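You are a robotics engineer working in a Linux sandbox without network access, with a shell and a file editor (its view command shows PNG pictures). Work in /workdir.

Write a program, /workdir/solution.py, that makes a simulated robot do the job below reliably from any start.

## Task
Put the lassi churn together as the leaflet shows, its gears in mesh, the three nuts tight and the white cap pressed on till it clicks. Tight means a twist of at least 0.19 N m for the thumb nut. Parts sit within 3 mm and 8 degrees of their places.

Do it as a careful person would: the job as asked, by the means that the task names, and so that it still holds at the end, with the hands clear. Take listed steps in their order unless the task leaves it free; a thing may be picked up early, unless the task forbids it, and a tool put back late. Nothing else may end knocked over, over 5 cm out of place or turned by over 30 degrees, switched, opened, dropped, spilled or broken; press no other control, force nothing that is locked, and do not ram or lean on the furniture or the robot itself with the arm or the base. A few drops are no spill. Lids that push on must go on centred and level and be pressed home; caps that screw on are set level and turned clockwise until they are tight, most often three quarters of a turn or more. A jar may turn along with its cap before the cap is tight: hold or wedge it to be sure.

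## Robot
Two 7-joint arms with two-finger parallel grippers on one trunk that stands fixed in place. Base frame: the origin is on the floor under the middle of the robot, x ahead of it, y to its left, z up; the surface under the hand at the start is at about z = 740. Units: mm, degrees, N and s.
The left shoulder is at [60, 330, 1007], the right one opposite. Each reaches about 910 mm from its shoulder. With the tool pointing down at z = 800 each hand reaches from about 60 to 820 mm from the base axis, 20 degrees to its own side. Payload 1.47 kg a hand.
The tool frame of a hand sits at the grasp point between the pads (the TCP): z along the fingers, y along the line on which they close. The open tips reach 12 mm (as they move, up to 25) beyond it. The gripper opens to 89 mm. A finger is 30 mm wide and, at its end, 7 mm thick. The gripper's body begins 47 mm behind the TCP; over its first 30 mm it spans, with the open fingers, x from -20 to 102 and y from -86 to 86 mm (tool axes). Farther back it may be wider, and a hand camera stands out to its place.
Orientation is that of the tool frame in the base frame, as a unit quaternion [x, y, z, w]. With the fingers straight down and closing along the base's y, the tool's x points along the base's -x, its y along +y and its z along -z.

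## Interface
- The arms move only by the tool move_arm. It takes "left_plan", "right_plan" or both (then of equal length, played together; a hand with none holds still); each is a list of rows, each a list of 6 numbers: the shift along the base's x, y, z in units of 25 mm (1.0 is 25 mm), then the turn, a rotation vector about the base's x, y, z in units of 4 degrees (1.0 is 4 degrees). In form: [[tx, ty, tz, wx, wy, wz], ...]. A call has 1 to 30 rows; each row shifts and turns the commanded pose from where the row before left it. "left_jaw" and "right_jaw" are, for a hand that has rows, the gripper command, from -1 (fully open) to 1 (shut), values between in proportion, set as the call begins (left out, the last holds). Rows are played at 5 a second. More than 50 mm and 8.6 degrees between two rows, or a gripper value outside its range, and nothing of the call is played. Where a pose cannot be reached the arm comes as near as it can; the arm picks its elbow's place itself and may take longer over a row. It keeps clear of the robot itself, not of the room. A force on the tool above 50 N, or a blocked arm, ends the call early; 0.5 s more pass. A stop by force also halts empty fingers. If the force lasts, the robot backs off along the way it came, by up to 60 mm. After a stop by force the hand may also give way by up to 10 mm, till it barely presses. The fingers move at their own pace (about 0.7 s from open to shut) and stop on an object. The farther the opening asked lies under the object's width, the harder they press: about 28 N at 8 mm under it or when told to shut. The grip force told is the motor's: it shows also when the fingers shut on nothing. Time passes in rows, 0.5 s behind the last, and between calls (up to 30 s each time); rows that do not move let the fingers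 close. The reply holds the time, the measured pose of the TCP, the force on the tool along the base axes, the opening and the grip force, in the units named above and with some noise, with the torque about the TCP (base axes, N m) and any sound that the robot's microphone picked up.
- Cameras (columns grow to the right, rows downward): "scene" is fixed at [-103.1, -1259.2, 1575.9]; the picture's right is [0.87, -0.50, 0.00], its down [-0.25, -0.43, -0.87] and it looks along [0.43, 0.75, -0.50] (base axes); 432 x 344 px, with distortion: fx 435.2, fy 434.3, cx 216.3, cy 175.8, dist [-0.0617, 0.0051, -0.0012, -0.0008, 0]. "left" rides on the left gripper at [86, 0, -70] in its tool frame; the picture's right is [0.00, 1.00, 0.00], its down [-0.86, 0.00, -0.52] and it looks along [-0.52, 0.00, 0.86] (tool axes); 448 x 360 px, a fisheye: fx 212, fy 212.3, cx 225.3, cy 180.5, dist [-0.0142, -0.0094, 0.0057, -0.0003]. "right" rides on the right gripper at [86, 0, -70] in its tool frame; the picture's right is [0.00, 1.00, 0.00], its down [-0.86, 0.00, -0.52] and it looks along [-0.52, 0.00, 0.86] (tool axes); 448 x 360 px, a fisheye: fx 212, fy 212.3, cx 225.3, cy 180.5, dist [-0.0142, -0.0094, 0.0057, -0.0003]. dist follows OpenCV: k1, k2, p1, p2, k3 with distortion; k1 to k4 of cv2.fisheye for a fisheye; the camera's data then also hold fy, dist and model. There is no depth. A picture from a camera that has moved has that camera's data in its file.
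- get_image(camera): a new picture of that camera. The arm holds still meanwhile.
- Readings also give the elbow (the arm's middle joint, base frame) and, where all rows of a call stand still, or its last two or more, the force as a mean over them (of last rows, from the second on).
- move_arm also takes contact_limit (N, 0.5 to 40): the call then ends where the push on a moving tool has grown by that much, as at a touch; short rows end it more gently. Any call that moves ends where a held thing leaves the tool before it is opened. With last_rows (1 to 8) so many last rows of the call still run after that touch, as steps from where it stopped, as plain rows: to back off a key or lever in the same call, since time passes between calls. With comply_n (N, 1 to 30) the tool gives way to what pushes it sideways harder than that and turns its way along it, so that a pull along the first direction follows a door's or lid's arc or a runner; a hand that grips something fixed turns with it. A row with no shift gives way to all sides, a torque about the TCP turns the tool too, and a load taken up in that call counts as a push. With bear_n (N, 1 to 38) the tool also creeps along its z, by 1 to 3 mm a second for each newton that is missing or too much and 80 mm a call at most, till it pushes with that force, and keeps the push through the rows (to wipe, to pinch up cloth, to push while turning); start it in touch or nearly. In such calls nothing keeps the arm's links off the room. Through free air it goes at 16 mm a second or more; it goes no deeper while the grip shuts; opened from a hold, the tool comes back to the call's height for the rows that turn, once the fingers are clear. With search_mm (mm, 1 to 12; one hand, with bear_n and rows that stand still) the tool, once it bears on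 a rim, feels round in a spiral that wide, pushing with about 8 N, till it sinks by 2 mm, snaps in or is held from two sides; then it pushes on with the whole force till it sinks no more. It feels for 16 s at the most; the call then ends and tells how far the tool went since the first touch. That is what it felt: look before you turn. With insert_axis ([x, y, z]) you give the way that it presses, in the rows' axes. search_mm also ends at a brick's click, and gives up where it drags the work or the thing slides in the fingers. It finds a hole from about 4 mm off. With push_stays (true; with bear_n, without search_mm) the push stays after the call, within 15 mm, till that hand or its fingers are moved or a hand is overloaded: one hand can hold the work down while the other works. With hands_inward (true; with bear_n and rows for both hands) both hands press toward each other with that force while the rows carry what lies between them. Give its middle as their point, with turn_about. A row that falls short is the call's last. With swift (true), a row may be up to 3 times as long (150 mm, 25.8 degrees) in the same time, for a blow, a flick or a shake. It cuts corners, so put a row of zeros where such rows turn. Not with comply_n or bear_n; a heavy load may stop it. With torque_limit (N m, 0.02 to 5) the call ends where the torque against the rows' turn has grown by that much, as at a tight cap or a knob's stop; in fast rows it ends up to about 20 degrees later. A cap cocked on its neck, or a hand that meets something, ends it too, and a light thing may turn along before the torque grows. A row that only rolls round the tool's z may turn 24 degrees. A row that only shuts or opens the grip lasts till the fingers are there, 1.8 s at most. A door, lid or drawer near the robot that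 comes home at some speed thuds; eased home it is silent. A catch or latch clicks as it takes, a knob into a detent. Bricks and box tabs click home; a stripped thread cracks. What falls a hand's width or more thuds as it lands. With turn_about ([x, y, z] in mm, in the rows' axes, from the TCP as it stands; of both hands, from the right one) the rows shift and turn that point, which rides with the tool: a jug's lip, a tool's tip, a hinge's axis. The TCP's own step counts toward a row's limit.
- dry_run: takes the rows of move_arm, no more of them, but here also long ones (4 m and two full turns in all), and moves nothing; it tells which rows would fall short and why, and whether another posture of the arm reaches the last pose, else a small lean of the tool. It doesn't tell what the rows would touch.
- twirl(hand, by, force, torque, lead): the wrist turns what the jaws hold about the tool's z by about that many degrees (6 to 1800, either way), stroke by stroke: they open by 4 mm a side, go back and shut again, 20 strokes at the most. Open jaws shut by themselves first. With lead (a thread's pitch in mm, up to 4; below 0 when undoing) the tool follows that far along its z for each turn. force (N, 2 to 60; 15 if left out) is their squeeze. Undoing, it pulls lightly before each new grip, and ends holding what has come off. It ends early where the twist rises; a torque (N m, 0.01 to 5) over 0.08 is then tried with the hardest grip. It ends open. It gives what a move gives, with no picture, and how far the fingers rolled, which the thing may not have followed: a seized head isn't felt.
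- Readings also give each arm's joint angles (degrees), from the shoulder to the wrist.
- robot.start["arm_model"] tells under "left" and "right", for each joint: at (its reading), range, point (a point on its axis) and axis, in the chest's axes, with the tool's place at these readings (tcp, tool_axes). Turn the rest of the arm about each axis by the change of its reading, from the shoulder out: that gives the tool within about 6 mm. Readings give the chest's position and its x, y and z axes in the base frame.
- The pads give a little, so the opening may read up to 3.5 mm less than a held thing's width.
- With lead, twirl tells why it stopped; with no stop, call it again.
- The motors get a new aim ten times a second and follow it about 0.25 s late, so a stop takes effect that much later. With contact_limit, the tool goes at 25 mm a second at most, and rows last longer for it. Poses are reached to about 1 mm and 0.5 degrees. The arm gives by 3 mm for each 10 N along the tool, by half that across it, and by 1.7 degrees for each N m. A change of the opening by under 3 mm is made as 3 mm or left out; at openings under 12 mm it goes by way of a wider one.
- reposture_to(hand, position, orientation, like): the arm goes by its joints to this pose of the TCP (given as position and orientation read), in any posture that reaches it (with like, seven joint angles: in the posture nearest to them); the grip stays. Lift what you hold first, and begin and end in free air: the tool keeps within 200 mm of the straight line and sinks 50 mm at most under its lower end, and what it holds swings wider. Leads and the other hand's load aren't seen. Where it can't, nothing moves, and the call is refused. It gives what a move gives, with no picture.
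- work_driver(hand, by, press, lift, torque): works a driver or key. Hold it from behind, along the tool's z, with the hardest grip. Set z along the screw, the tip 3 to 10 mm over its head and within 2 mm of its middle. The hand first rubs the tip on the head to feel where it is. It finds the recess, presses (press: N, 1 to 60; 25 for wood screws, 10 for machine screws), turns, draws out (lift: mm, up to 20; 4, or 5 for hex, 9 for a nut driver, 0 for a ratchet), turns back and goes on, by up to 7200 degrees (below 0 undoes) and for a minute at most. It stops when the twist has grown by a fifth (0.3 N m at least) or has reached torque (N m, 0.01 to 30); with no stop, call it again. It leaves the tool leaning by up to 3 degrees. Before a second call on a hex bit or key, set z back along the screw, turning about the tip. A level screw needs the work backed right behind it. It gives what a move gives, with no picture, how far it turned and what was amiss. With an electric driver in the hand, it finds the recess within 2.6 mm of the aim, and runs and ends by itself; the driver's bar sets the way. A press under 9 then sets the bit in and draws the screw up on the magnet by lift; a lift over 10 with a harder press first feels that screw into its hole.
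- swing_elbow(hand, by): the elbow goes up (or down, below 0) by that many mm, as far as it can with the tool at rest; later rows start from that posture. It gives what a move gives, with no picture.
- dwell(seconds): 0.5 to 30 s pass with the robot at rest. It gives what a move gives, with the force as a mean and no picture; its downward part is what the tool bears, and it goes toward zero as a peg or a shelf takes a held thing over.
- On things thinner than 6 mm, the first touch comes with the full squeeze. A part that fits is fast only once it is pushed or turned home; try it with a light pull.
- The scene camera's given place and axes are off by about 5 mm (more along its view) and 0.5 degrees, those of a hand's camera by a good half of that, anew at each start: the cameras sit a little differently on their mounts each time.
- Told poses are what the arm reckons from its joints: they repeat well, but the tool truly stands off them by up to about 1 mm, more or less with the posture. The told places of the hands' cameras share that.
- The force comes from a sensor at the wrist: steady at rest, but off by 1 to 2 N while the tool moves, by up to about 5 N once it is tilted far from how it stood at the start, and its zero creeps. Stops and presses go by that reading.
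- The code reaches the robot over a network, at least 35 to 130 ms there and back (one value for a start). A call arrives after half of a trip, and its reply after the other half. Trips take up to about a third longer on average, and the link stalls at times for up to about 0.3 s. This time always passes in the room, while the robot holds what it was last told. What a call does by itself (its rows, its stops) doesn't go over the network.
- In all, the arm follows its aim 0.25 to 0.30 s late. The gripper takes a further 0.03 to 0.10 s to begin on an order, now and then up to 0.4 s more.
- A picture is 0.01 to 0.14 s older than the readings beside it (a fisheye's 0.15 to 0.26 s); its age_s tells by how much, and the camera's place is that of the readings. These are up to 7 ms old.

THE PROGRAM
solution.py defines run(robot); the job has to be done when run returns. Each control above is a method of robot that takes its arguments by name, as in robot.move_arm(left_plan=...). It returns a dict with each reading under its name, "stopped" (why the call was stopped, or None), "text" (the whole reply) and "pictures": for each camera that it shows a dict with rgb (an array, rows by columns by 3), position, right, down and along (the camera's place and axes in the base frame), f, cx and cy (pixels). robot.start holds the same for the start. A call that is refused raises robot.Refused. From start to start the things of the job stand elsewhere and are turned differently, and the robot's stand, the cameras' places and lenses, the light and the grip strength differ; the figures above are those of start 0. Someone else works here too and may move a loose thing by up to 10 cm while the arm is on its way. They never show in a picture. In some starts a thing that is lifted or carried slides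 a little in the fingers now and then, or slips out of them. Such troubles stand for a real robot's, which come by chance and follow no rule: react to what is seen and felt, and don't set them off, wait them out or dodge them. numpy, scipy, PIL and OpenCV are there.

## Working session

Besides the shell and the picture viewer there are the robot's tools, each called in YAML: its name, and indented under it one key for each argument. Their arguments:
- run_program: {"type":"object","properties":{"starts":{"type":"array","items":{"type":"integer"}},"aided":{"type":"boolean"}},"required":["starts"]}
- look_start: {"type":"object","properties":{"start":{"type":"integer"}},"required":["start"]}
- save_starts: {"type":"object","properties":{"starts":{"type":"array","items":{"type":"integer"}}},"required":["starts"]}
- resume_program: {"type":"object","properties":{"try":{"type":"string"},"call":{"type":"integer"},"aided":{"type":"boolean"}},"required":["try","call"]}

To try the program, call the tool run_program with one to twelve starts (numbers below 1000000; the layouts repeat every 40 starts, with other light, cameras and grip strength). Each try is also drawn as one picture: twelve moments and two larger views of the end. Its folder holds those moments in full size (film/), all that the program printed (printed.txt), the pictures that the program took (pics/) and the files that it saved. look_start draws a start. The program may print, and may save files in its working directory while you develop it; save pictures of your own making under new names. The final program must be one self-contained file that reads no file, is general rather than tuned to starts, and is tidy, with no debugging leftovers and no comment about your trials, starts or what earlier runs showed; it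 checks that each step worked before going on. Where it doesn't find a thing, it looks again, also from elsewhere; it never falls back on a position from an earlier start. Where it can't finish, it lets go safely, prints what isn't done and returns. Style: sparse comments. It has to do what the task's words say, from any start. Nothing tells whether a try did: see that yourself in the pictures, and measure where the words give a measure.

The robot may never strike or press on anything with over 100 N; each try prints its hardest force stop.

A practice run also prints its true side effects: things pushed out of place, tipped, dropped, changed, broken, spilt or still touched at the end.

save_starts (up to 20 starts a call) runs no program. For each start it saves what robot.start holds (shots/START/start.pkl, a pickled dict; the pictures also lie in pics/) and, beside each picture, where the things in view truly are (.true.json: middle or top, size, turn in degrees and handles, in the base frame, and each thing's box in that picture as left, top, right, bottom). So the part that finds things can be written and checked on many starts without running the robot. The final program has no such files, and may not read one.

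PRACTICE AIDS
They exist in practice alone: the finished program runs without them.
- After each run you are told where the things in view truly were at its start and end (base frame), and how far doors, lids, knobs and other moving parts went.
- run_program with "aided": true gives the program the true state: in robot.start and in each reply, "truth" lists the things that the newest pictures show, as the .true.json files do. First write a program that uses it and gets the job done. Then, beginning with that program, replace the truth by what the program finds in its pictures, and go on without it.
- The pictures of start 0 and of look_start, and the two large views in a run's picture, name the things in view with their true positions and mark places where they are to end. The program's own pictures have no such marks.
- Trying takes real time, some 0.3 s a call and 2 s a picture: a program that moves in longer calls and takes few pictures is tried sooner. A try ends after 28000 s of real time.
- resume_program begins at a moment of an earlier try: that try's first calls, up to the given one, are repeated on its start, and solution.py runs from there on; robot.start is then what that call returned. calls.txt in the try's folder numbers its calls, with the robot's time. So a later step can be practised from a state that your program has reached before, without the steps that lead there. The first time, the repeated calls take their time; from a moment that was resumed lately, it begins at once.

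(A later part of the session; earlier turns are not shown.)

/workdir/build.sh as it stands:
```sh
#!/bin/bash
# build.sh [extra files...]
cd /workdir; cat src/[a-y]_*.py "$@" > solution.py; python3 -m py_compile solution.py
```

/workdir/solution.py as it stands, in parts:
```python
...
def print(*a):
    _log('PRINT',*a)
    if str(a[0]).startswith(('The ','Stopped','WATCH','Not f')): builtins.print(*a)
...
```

```bash
cd /workdir && cp -r src bak_038 && ./build.sh && python lint.py; wc solution.py; awk 'length>136' solution.py | wc -l; grep -n -i -E "trace|watchdog|harness|open\(|pickle|imwrite|truth" solution.py | head; python -c "import solution; print('ok')"; diff -r src bak_036 | head -150
```

```text
unused arg let_go self
unused arg measure_held self
unused arg prove_tight self
136 2428
  2427  15360 128759 solution.py
0
ok
diff -r src/e_find.py bak_036/e_find.py
7d6
< PLATE_SLACK = 4, 4, 4, 5, 5, 3
296,297c295
<     layers = np.float32(chart.lay(views, z, looks)[0][:, None] * allowed(chart.places))
<     for layer in layers.reshape(-1, *layers.shape[2:]):
---
>     for layer in np.float32(chart.lay(views, z, looks)[0] * allowed(chart.places)):
302,316c300,301
<             trials.append(fit(shape, pose, near, PLATE_SLACK))
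<     pose, score = best_of(trials)
<     return rocked(shape, pose, score, facing(views, pose[:3, 3], 3))
< 
< 
< def rocked(shape, pose, score, views):
<     """Betters the fit of a plate by starting anew from poses shifted and tilted a little."""
<     pivot, ways = shift(*shape.middle), polar(np.arange(0, 360, 60))
<     moves = [shift(*7 * way) for way in (*ways, UP, -UP)] + [pivot @ turn(*9 * way) @ inverse(pivot) for way in ways]
<     for _ in range(3):
<         better, agreement = best_of(fit(shape, pose @ move, views, PLATE_SLACK) for move in moves)
<         if agreement < score + 0.01:
<             break
<         pose, score = better, agreement
<     return pose, score
---
>             trials.append(fit(shape, pose, near, (4, 4, 4, 5, 5, 3), reaches=(3, 1.5, 0.7)))
>     return best_of(trials)
diff -r src/f_bench.py bak_036/f_bench.py
46c46
<                 pose, score = find_plate(kind, self.chart, views, lambda p: self.plate_grounds(p) & ~self.covered(p, 4), z)
---
>                 pose, score = find_plate(kind, self.chart, views, lambda p: self.on_table(p) & ~self.covered(p, 4), z)
182c182
<             pose, score = best_of([(pose, score)] + [find_plate(part.kind, chart, views, self.plate_grounds, z)
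---
>             pose, score = best_of([(pose, score)] + [find_plate(part.kind, chart, views, self.on_table, z)
250,253d249
< 
<     def plate_grounds(self, points):
<         """Where the deck or the cover may be, if it is wholly on the table and if it sticks out over the edge."""
<         return np.array([self.on_table(points), self.on_table(points, -35)])
diff -r src/h_grip.py bak_036/h_grip.py
102,106c102,104
< def withdrawn(tools, way):
<     """Tool poses drawn back along the steepest line between the pads."""
<     tools = tools.copy()
<     tools[..., :3, 3] += way * unit(UP - tools[..., :3, 1] * tools[..., 2:3, 1])
<     return tools
---
> def way_in(tools):
>     """The steepest direction between the pads, pointing up."""
>     return unit(UP - tools[..., :3, 1] * tools[..., 2:3, 1])
161,163c159
<     found, back, sweep = [], inverse(part.pose), [(0, 1.0)]
<     if part.kind == 'crank':  # the fingers' edges pass close by its bar
<         sweep += [(way, 1.2) for way in range(0, 20, 3)]
---
>     found, back = [], inverse(part.pose)
166,169c162
<         fingers, keep = hand_points(round(width + extra + 5))[0] + UP, np.ones(len(tools), bool)
<         for way, breadth in sweep:
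<             points = apply_each(back @ withdrawn(tools[keep], way), fingers * [breadth, 1, 1])
<             keep[keep] = ~part.shape.contains(points).any(axis=1)
---
>         keep = ~part.shape.contains(apply_each(back @ tools, hand_points(round(width + extra + 5))[0] + UP)).any(axis=1)
172c165,167
<         wide, snug = (np.minimum(*[room.hand_gap(at, width + extra + spare, margin) for at in (tools, withdrawn(tools, 20))]) > 0.5
---
>         before = tools.copy()
>         before[:, :3, 3] += 20 * way_in(tools)
>         wide, snug = (np.minimum(*[room.hand_gap(at, width + extra + spare, margin) for at in (tools, before)]) > 0.5
diff -r src/j_job.py bak_036/j_job.py
184c184,185
<         self.travel(arm, withdrawn(tool, 26), grip.opening)
---
>         back = way_in(tool)
>         self.travel(arm, shift(*26 * back) @ tool, grip.opening)
192c193
<         arm.move(withdrawn(tool, 20))
---
>         arm.move(shift(*20 * back) @ tool)
194c195
<             arm.move(withdrawn(tool, 26))
---
>             arm.move(shift(*26 * back) @ tool)
201c202
<             arm.move(withdrawn(tool, 26))
---
>             arm.move(shift(*26 * back) @ tool)
231c232
<         arm.move(withdrawn(arm.aim, 24), pace=8)
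---
>         arm.move(shift(*24 * way_in(arm.aim)) @ arm.aim, pace=8)
```

run_program:
  starts: [273,201,206,208,209,211,214,217,232,238]
  aided: false

```text
start 273: the program ran to its end; ended at 1323 s after 580 calls; force stops 0; side effects: none; picture: runs/038_start273/film.png
truly, at the start (base frame, mm): churn pot middle [503.0, 64.0, 788.0], turned 24.0 degrees; whisk shaft middle [654.0, -133.0, 801.0], turned -90.0 degrees; whisk star middle [695.0, -240.0, 757.0], turned -99.0 degrees; whisk star middle [721.0, -345.0, 752.0], turned -56.0 degrees; whisk sleeve middle [358.0, -231.0, 750.0], turned -80.0 degrees; gear deck middle [604.0, 343.0, 772.0], turned -91.0 degrees; small gear middle [600.0, -149.0, 757.0], turned -120.0 degrees; middle gear middle [372.0, -161.0, 754.0], turned -154.0 degrees; large gear middle [534.0, -355.0, 776.0], turned 143.0 degrees; cover spacer middle [553.0, -208.0, 758.0], turned -93.0 degrees; cover spacer middle [462.0, -284.0, 758.0], turned 93.0 degrees; cover spacer middle [574.0, -264.0, 758.0], turned 99.0 degrees; gear cover middle [367.0, 463.0, 758.0], turned -33.0 degrees; churn crank middle [407.0, 272.0, 769.0], turned -48.0 degrees; thumb nut middle [415.0, -275.0, 757.0], turned -112.0 degrees; thumb nut middle [414.0, -321.0, 757.0], turned 169.0 degrees
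truly, at the end (base frame, mm): churn pot middle [503.0, 64.0, 788.0], turned 24.0 degrees; whisk shaft middle [483.0, 95.0, 794.0], turned -59.0 degrees; whisk star middle [520.0, 33.0, 752.0], turned -125.0 degrees; whisk star middle [526.0, 73.0, 768.0], turned -109.0 degrees; whisk sleeve middle [358.0, -231.0, 750.0], turned -80.0 degrees; gear deck middle [604.0, 343.0, 772.0], turned -91.0 degrees; small gear middle [600.0, -149.0, 757.0], turned -120.0 degrees; middle gear middle [372.0, -161.0, 754.0], turned -155.0 degrees; large gear middle [534.0, -355.0, 776.0], turned 143.0 degrees; cover spacer middle [553.0, -208.0, 758.0], turned -93.0 degrees; cover spacer middle [462.0, -284.0, 758.0], turned 93.0 degrees; cover spacer middle [574.0, -264.0, 758.0], turned 99.0 degrees; gear cover middle [367.0, 463.0, 758.0], turned -33.0 degrees; churn crank middle [407.0, 272.0, 769.0], turned -48.0 degrees; thumb nut middle [415.0, -275.0, 757.0], turned -112.0 degrees; thumb nut middle [414.0, -321.0, 757.0], turned 169.0 degrees
star: the star is not on its seat
star: there is no way to take the star
star: the star is not on its seat
star: the fingers missed the star
star: the star is no longer where it was
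star: the fingers missed the shaft
star: the fingers missed the shaft
star: the fingers missed the shaft
star: the fingers missed the shaft
star: the fingers missed the shaft
star: the fingers missed the shaft
star: the fingers missed the shaft
star: there is no way to take the star
star: the fingers missed the shaft
star: the shaft is no longer where it was
star: the fingers missed the shaft
Stopped: the star could not be fitted
Not fitted: star, sleeve, star, deck, small gear, middle gear, large gear, spacer, spacer, spacer, cover, nut, nut, nut, crank, cap.

start 201: the program ran to its end; ended at 1473 s after 864 calls; force stops 0; side effects: none; picture: runs/038_start201/film.png
truly, at the start (base frame, mm): churn pot middle [613.0, -33.0, 788.0], turned 17.0 degrees; whisk shaft middle [710.0, -220.0, 801.0], turned -90.0 degrees; whisk star middle [771.0, -302.0, 753.0], turned -114.0 degrees; whisk star middle [758.0, -417.0, 756.0], turned 13.0 degrees; whisk sleeve middle [505.0, -424.0, 758.0], turned 131.0 degrees; gear deck middle [656.0, 250.0, 772.0], turned -88.0 degrees; small gear middle [644.0, -215.0, 757.0], turned -78.0 degrees; middle gear middle [630.0, -300.0, 757.0], turned -90.0 degrees; large gear middle [626.0, -384.0, 776.0], turned 22.0 degrees; cover spacer middle [457.0, -236.0, 758.0], turned -5.0 degrees; cover spacer middle [493.0, -368.0, 758.0], turned 77.0 degrees; cover spacer middle [446.0, -397.0, 758.0], turned -78.0 degrees; gear cover middle [492.0, 243.0, 763.0], turned 3.0 degrees; churn crank middle [483.0, 139.0, 769.0], turned 3.0 degrees; thumb nut middle [429.0, -164.0, 747.0], turned -95.0 degrees; thumb nut middle [569.0, -455.0, 757.0], turned -69.0 degrees
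truly, at the end (base frame, mm): churn pot middle [613.0, -33.0, 788.0], turned 17.0 degrees; gear deck middle [613.0, -33.0, 841.0], turned -163.0 degrees; small gear middle [613.0, -33.0, 837.0], turned -72.0 degrees; middle gear middle [606.0, -65.0, 837.0], turned -84.0 degrees; large gear middle [565.0, -47.0, 856.0], turned 109.0 degrees; cover spacer middle [655.0, -51.0, 838.0], turned 81.0 degrees; gear cover middle [600.0, -35.0, 854.0], turned -163.0 degrees; churn crank middle [553.0, -15.0, 881.0], turned 109.0 degrees; thumb nut middle [579.0, 11.0, 857.0], turned -107.0 degrees; thumb nut middle [570.0, -96.0, 857.0], turned -79.0 degrees; thumb nut middle [654.0, -52.0, 857.0], turned -1.0 degrees; crank cap middle [565.0, -47.0, 883.0], turned -30.0 degrees; gear board middle [595.0, -320.0, 756.0], turned -90.0 degrees
The churn is put together.

start 206: the program ran to its end; ended at 1383 s after 648 calls; force stops 0; side effects: none; picture: runs/038_start206/film.png
truly, at the start (base frame, mm): churn pot middle [567.0, 166.0, 788.0], turned -88.0 degrees; whisk shaft middle [610.0, -20.0, 801.0], turned -90.0 degrees; whisk star middle [701.0, -134.0, 747.0], turned 101.0 degrees; whisk star middle [630.0, -221.0, 757.0], turned -9.0 degrees; whisk sleeve middle [486.0, -205.0, 758.0], turned 32.0 degrees; gear deck middle [565.0, 444.0, 772.0], turned -88.0 degrees; small gear middle [438.0, -236.0, 757.0], turned 95.0 degrees; middle gear middle [502.0, -90.0, 757.0], turned -145.0 degrees; large gear middle [532.0, -9.0, 776.0], turned 178.0 degrees; cover spacer middle [350.0, -212.0, 758.0], turned -47.0 degrees; cover spacer middle [392.0, -181.0, 758.0], turned 179.0 degrees; cover spacer middle [477.0, 5.0, 758.0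], turned 44.0 degrees; gear cover middle [375.0, 405.0, 758.0], turned 174.0 degrees; churn crank middle [374.0, 269.0, 762.0], turned -95.0 degrees; thumb nut middle [500.0, -154.0, 757.0], turned 21.0 degrees; thumb nut middle [418.0, -77.0, 757.0], turned -110.0 degrees
truly, at the end (base frame, mm): churn pot middle [493.0, 138.0, 788.0], turned -88.0 degrees; whisk shaft middle [489.0, 175.0, 794.0], turned -158.0 degrees; whisk star middle [510.0, 139.0, 771.0], turned 158.0 degrees; whisk star middle [483.0, 115.0, 752.0], turned -71.0 degrees; whisk sleeve middle [486.0, -205.0, 758.0], turned 32.0 degrees; gear deck middle [565.0, 444.0, 772.0], turned -88.0 degrees; small gear middle [438.0, -236.0, 757.0], turned 95.0 degrees; middle gear middle [502.0, -90.0, 757.0], turned -145.0 degrees; large gear middle [532.0, -9.0, 776.0], turned 178.0 degrees; cover spacer middle [350.0, -212.0, 758.0], turned -47.0 degrees; cover spacer middle [392.0, -181.0, 758.0], turned 180.0 degrees; cover spacer middle [477.0, 5.0, 758.0], turned 44.0 degrees; gear cover middle [375.0, 405.0, 758.0], turned 174.0 degrees; churn crank middle [374.0, 269.0, 762.0], turned -95.0 degrees; thumb nut middle [500.0, -154.0, 757.0], turned 22.0 degrees; thumb nut middle [418.0, -77.0, 757.0], turned -109.0 degrees
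star: the star is not on its seat
star: there is no way to take the star
star: the star is not on its seat
star: the fingers missed the shaft
star: the fingers missed the shaft
star: the fingers missed the shaft
star: the fingers missed the shaft
star: the fingers missed the shaft
star: the fingers missed the shaft
star: the fingers missed the shaft
star: the fingers missed the shaft
star: the shaft is no longer where it was
star: the shaft is no longer where it was
star: the fingers missed the shaft
star: the fingers missed the shaft
star: the fingers missed the shaft
Stopped: the star could not be fitted
Not fitted: star, sleeve, star, deck, small gear, middle gear, large gear, spacer, spacer, spacer, cover, nut, nut, nut, crank, cap.

start 208: the program ran to its end; ended at 1399 s after 869 calls; force stops 0; side effects: none; picture: runs/038_start208/film.png
truly, at the start (base frame, mm): churn pot middle [550.0, -42.0, 788.0], turned -92.0 degrees; whisk shaft middle [610.0, -220.0, 801.0], turned -90.0 degrees; whisk star middle [698.0, -387.0, 747.0], turned 128.0 degrees; whisk star middle [610.0, -405.0, 757.0], turned -90.0 degrees; whisk sleeve middle [534.0, -372.0, 758.0], turned 111.0 degrees; gear deck middle [556.0, 268.0, 772.0], turned -90.0 degrees; small gear middle [330.0, -261.0, 755.0], turned -34.0 degrees; middle gear middle [494.0, -310.0, 757.0], turned -150.0 degrees; large gear middle [483.0, -444.0, 776.0], turned 143.0 degrees; cover spacer middle [412.0, -371.0, 758.0], turned 150.0 degrees; cover spacer middle [434.0, -167.0, 748.0], turned -156.0 degrees; cover spacer middle [562.0, -191.0, 758.0], turned 128.0 degrees; gear cover middle [395.0, 344.0, 766.0], turned -90.0 degrees; churn crank middle [381.0, -56.0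, 756.0], turned -74.0 degrees; thumb nut middle [513.0, -238.0, 757.0], turned 58.0 degrees; thumb nut middle [347.0, -329.0, 757.0], turned -90.0 degrees
truly, at the end (base frame, mm): churn pot middle [550.0, -41.0, 788.0], turned -93.0 degrees; gear deck middle [550.0, -42.0, 841.0], turned -92.0 degrees; small gear middle [550.0, -42.0, 837.0], turned -1.0 degrees; middle gear middle [578.0, -59.0, 837.0], turned 165.0 degrees; large gear middle [548.0, -93.0, 856.0], turned 179.0 degrees; cover spacer middle [581.0, -9.0, 838.0], turned 166.0 degrees; cover spacer middle [498.0, -60.0, 838.0], turned -158.0 degrees; cover spacer middle [596.0, -104.0, 838.0], turned -153.0 degrees; gear cover middle [548.0, -56.0, 854.0], turned -93.0 degrees; churn crank middle [514.0, -93.0, 881.0], turned 180.0 degrees; thumb nut middle [582.0, -9.0, 857.0], turned 43.0 degrees; thumb nut middle [596.0, -104.0, 857.0], turned 161.0 degrees; gear board middle [495.0, -320.0, 756.0], turned -90.0 degrees; deck board middle [484.0, 269.0, 749.0], turned -90.0 degrees
The churn is put together.

start 209: the program ran to its end; ended at 1529 s after 847 calls; force stops 0; side effects: none; picture: runs/038_start209/film.png
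truly, at the start (base frame, mm): churn pot middle [618.0, -30.0, 788.0], turned -9.0 degrees; whisk shaft middle [760.0, -220.0, 801.0], turned -90.0 degrees; whisk star middle [795.0, -312.0, 757.0], turned -148.0 degrees; whisk star middle [749.0, -429.0, 757.0], turned -173.0 degrees; whisk sleeve middle [493.0, -211.0, 758.0], turned -179.0 degrees; gear deck middle [705.0, 268.0, 772.0], turned -89.0 degrees; small gear middle [699.0, -253.0, 757.0], turned -66.0 degrees; middle gear middle [579.0, -200.0, 757.0], turned 146.0 degrees; large gear middle [506.0, -438.0, 776.0], turned -41.0 degrees; cover spacer middle [699.0, -364.0, 758.0], turned -133.0 degrees; cover spacer middle [603.0, -298.0, 758.0], turned 145.0 degrees; cover spacer middle [688.0, -418.0, 758.0], turned 29.0 degrees; gear cover middle [492.0, 315.0, 766.0], turned -65.0 degrees; churn crank middle [547.0, 140.0, 767.0], turned -25.0 degrees; thumb nut middle [481.0, -164.0, 747.0], turned -107.0 degrees; thumb nut middle [650.0, -428.0, 757.0], turned -83.0 degrees
truly, at the end (base frame, mm): churn pot middle [618.0, -30.0, 788.0], turned -9.0 degrees; gear deck middle [618.0, -29.0, 841.0], turned 171.0 degrees; small gear middle [618.0, -30.0, 837.0], turned 79.0 degrees; middle gear middle [598.0, -55.0, 837.0], turned -136.0 degrees; large gear middle [568.0, -21.0, 856.0], turned -19.0 degrees; cover spacer middle [552.0, -68.0, 838.0], turned -137.0 degrees; cover spacer middle [647.0, -65.0, 838.0], turned 162.0 degrees; gear cover middle [606.0, -26.0, 854.0], turned 171.0 degrees; churn crank middle [579.0, 11.0, 881.0], turned 71.0 degrees; thumb nut middle [607.0, 25.0, 857.0], turned -107.0 degrees; thumb nut middle [647.0, -64.0, 857.0], turned -82.0 degrees; thumb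 nut middle [552.0, -67.0, 857.0], turned -52.0 degrees; crank cap middle [568.0, -21.0, 883.0], turned 119.0 degrees
The churn is put together.

start 211: the program ran to its end; ended at 1496 s after 885 calls; force stops 0; side effects: none; picture: runs/038_start211/film.png
truly, at the start (base frame, mm): churn pot middle [588.0, 115.0, 788.0], turned -85.0 degrees; whisk shaft middle [660.0, -70.0, 801.0], turned -90.0 degrees; whisk star middle [754.0, -215.0, 747.0], turned -14.0 degrees; whisk star middle [660.0, -255.0, 757.0], turned -90.0 degrees; whisk sleeve middle [594.0, -47.0, 758.0], turned -140.0 degrees; gear deck middle [619.0, 400.0, 772.0], turned -91.0 degrees; small gear middle [380.0, -228.0, 755.0], turned 52.0 degrees; middle gear middle [612.0, -123.0, 757.0], turned 60.0 degrees; large gear middle [531.0, -235.0, 776.0], turned 86.0 degrees; cover spacer middle [444.0, -186.0, 758.0], turned 155.0 degrees; cover spacer middle [543.0, -89.0, 758.0], turned 20.0 degrees; cover spacer middle [404.0, -158.0, 758.0], turned 75.0 degrees; gear cover middle [432.0, 500.0, 766.0], turned -71.0 degrees; churn crank middle [450.0, 325.0, 769.0], turned -91.0 degrees; thumb nut middle [484.0, -72.0, 757.0], turned 145.0 degrees; thumb nut middle [437.0, -302.0, 757.0], turned 26.0 degrees
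truly, at the end (base frame, mm): churn pot middle [543.0, 88.0, 788.0], turned -86.0 degrees; whisk shaft middle [543.0, 88.0, 795.0], turned -86.0 degrees; gear deck middle [543.0, 88.0, 841.0], turned -86.0 degrees; small gear middle [543.0, 88.0, 837.0], turned 4.0 degrees; middle gear middle [572.0, 74.0, 837.0], turned 142.0 degrees; large gear middle [547.0, 37.0, 856.0], turned 88.0 degrees; cover spacer middle [570.0, 124.0, 838.0], turned 19.0 degrees; gear cover middle [542.0, 74.0, 854.0], turned -86.0 degrees; churn crank middle [512.0, 38.0, 881.0], turned 177.0 degrees; thumb nut middle [570.0, 124.0, 857.0], turned 138.0 degrees; thumb nut middle [595.0, 31.0, 857.0], turned 52.0 degrees; thumb nut middle [492.0, 64.0, 857.0], turned 93.0 degrees; crank cap middle [547.0, 37.0, 883.0], turned -80.0 degrees; deck board middle [547.0, 400.0, 749.0], turned -91.0 degrees
large gear: the large gear is no longer where it was
nut: the nut slipped out of the fingers
The churn is put together.

start 214: the program ran to its end; ended at 1502 s after 940 calls; force stops 0; side effects: none; picture: runs/038_start214/film.png
truly, at the start (base frame, mm): churn pot middle [540.0, 14.0, 788.0], turned -85.0 degrees; whisk shaft middle [610.0, -170.0, 801.0], turned -90.0 degrees; whisk star middle [677.0, -291.0, 752.0], turned 128.0 degrees; whisk star middle [672.0, -379.0, 753.0], turned -103.0 degrees; whisk sleeve middle [436.0, -356.0, 758.0], turned 152.0 degrees; gear deck middle [572.0, 290.0, 772.0], turned -90.0 degrees; small gear middle [516.0, -252.0, 757.0], turned -95.0 degrees; middle gear middle [334.0, -129.0, 755.0], turned 14.0 degrees; large gear middle [521.0, -323.0, 776.0], turned 7.0 degrees; cover spacer middle [324.0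, -343.0, 748.0], turned -159.0 degrees; cover spacer middle [392.0, -335.0, 758.0], turned 126.0 degrees; cover spacer middle [520.0, -174.0, 758.0], turned 61.0 degrees; gear cover middle [378.0, 402.0, 766.0], turned 108.0 degrees; churn crank middle [339.0, 145.0, 762.0], turned -125.0 degrees; thumb nut middle [471.0, -159.0, 757.0], turned 109.0 degrees; thumb nut middle [342.0, -403.0, 757.0], turned -72.0 degrees
truly, at the end (base frame, mm): churn pot middle [541.0, 12.0, 788.0], turned -87.0 degrees; whisk shaft middle [541.0, 12.0, 795.0], turned -86.0 degrees; gear deck middle [541.0, 13.0, 841.0], turned -87.0 degrees; small gear middle [541.0, 13.0, 837.0], turned 4.0 degrees; middle gear middle [571.0, -2.0, 837.0], turned 22.0 degrees; large gear middle [544.0, -38.0, 856.0], turned 5.0 degrees; cover spacer middle [569.0, 49.0, 838.0], turned 41.0 degrees; gear cover middle [540.0, -1.0, 854.0], turned -87.0 degrees; churn crank middle [510.0, -41.0, 881.0], turned -175.0 degrees; thumb nut middle [569.0, 49.0, 857.0], turned 119.0 degrees; thumb nut middle [491.0, -10.0, 857.0], turned -81.0 degrees; thumb nut middle [593.0, -44.0, 857.0], turned 131.0 degrees; crank cap middle [544.0, -38.0, 883.0], turned 165.0 degrees; deck board middle [500.0, 290.0, 749.0], turned -90.0 degrees; gear board middle [495.0, -270.0, 756.0], turned -90.0 degrees
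spacer: the spacer slipped out of the fingers
nut: the nut slipped out of the fingers
The churn is put together.

start 217: the program ran to its end; ended at 1366 s after 869 calls; force stops 0; side effects: none; picture: runs/038_start217/film.png
truly, at the start (base frame, mm): churn pot middle [617.0, 67.0, 788.0], turned 12.0 degrees; whisk shaft middle [710.0, -120.0, 801.0], turned -90.0 degrees; whisk star middle [715.0, -193.0, 757.0], turned -123.0 degrees; whisk star middle [750.0, -333.0, 757.0], turned -159.0 degrees; whisk sleeve middle [535.0, -301.0, 758.0], turned -45.0 degrees; gear deck middle [686.0, 401.0, 772.0], turned -92.0 degrees; small gear middle [613.0, -136.0, 757.0], turned 106.0 degrees; middle gear middle [576.0, -199.0, 757.0], turned 15.0 degrees; large gear middle [599.0, -334.0, 776.0], turned -168.0 degrees; cover spacer middle [454.0, -280.0, 758.0], turned 163.0 degrees; cover spacer middle [653.0, -265.0, 758.0], turned 145.0 degrees; cover spacer middle [509.0, -64.0, 748.0], turned 11.0 degrees; gear cover middle [510.0, 415.0, 766.0], turned -90.0 degrees; churn crank middle [436.0, 147.0, 756.0], turned 109.0 degrees; thumb nut middle [555.0, -134.0, 757.0], turned -170.0 degrees; thumb nut middle [486.0, -112.0, 757.0], turned 32.0 degrees
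truly, at the end (base frame, mm): churn pot middle [602.0, 54.0, 788.0], turned 13.0 degrees; gear deck middle [602.0, 54.0, 841.0], turned -167.0 degrees; small gear middle [602.0, 54.0, 837.0], turned 105.0 degrees; middle gear middle [593.0, 22.0, 837.0], turned 89.0 degrees; large gear middle [553.0, 42.0, 856.0], turned -173.0 degrees; cover spacer middle [555.0, -6.0, 838.0], turned -145.0 degrees; cover spacer middle [642.0, 32.0, 838.0], turned 119.0 degrees; gear cover middle [589.0, 52.0, 854.0], turned -167.0 degrees; churn crank middle [548.0, 76.0, 881.0], turned 97.0 degrees; thumb nut middle [642.0, 32.0, 857.0], turned 178.0 degrees; thumb nut middle [555.0, -7.0, 857.0], turned 16.0 degrees; thumb nut middle [571.0, 100.0, 857.0], turned -174.0 degrees; crank cap middle [553.0, 42.0, 883.0], turned -119.0 degrees; deck board middle [600.0, 340.0, 749.0], turned -90.0 degrees
nut: the nut is no longer where it was
The churn is put together.

start 232: the program ran to its end; ended at 1502 s after 914 calls; force stops 0; side effects: none; picture: runs/038_start232/film.png
truly, at the start (base frame, mm): churn pot middle [597.0, -2.0, 788.0], turned -90.0 degrees; whisk shaft middle [660.0, -170.0, 801.0], turned -90.0 degrees; whisk star middle [731.0, -275.0, 747.0], turned 44.0 degrees; whisk star middle [735.0, -386.0, 747.0], turned 145.0 degrees; whisk sleeve middle [394.0, -230.0, 758.0], turned -9.0 degrees; gear deck middle [601.0, 314.0, 772.0], turned -91.0 degrees; small gear middle [500.0, -168.0, 757.0], turned 83.0 degrees; middle gear middle [580.0, -250.0, 757.0], turned -90.0 degrees; large gear middle [573.0, -319.0, 776.0], turned -86.0 degrees; cover spacer middle [481.0, -244.0, 758.0], turned 23.0 degrees; cover spacer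 middle [510.0, -379.0, 758.0], turned 82.0 degrees; cover spacer middle [403.0, -380.0, 758.0], turned 90.0 degrees; gear cover middle [398.0, 340.0, 765.0], turned -120.0 degrees; churn crank middle [413.0, 56.0, 756.0], turned 83.0 degrees; thumb nut middle [386.0, -120.0, 749.0], turned -72.0 degrees; thumb nut middle [448.0, -127.0, 757.0], turned -116.0 degrees
truly, at the end (base frame, mm): churn pot middle [597.0, -2.0, 788.0], turned -90.0 degrees; gear deck middle [597.0, -2.0, 841.0], turned -90.0 degrees; small gear middle [597.0, -2.0, 837.0], turned -178.0 degrees; middle gear middle [625.0, -19.0, 837.0], turned -46.0 degrees; large gear middle [596.0, -53.0, 856.0], turned -94.0 degrees; cover spacer middle [627.0, 32.0, 838.0], turned 20.0 degrees; gear cover middle [595.0, -15.0, 854.0], turned -91.0 degrees; churn crank middle [562.0, -51.0, 881.0], turned 176.0 degrees; thumb nut middle [545.0, -22.0, 857.0], turned 47.0 degrees; thumb nut middle [644.0, -63.0, 857.0], turned -131.0 degrees; thumb nut middle [627.0, 32.0, 857.0], turned 54.0 degrees; crank cap middle [596.0, -53.0, 883.0], turned -152.0 degrees; deck board middle [529.0, 315.0, 749.0], turned -91.0 degrees; gear board middle [545.0, -270.0, 756.0], turned -90.0 degrees
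shaft: the shaft slipped out of the fingers
nut: the nut slipped out of the fingers
nut: the nut is no longer where it was
nut: the nut is no longer where it was
nut: the nut is no longer where it was
The churn is put together.

start 238: the program ran to its end; ended at 1404 s after 876 calls; force stops 0; side effects: none; picture: runs/038_start238/film.png
truly, at the start (base frame, mm): churn pot middle [593.0, -18.0, 788.0], turned 1.0 degrees; whisk shaft middle [760.0, -170.0, 801.0], turned -90.0 degrees; whisk star middle [751.0, -308.0, 757.0], turned 77.0 degrees; whisk star middle [825.0, -398.0, 747.0], turned 125.0 degrees; whisk sleeve middle [499.0, -179.0, 758.0], turned 79.0 degrees; gear deck middle [782.0, 373.0, 771.0], turned -110.0 degrees; small gear middle [667.0, -144.0, 757.0], turned -79.0 degrees; middle gear middle [680.0, -250.0, 757.0], turned -90.0 degrees; large gear middle [675.0, -406.0, 776.0], turned 144.0 degrees; cover spacer middle [575.0, -356.0, 758.0], turned 131.0 degrees; cover spacer middle [501.0, -252.0, 758.0], turned -65.0 degrees; cover spacer middle [602.0, -209.0, 758.0], turned 139.0 degrees; gear cover middle [561.0, 312.0, 764.0], turned -76.0 degrees; churn crank middle [570.0, 138.0, 756.0], turned 63.0 degrees; thumb nut middle [499.0, -134.0, 757.0], turned 25.0 degrees; thumb nut middle [499.0, -399.0, 757.0], turned -169.0 degrees
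truly, at the end (base frame, mm): churn pot middle [593.0, -17.0, 788.0], turned 0.0 degrees; gear deck middle [593.0, -17.0, 841.0], turned -180.0 degrees; small gear middle [593.0, -17.0, 837.0], turned 0.0 degrees; middle gear middle [577.0, -46.0, 837.0], turned -83.0 degrees; large gear middle [542.0, -17.0, 856.0], turned 180.0 degrees; cover spacer middle [627.0, -47.0, 838.0], turned 127.0 degrees; gear cover middle [580.0, -15.0, 854.0], turned 180.0 degrees; churn crank middle [541.0, 17.0, 881.0], turned 90.0 degrees; thumb nut middle [533.0, -65.0, 857.0], turned 180.0 degrees; thumb nut middle [627.0, -47.0, 857.0], turned 91.0 degrees; crank cap middle [542.0, -17.0, 883.0], turned -152.0 degrees
sleeve: the sleeve is no longer where it was
deck: the deck slipped out of the fingers
The churn is put together.
```

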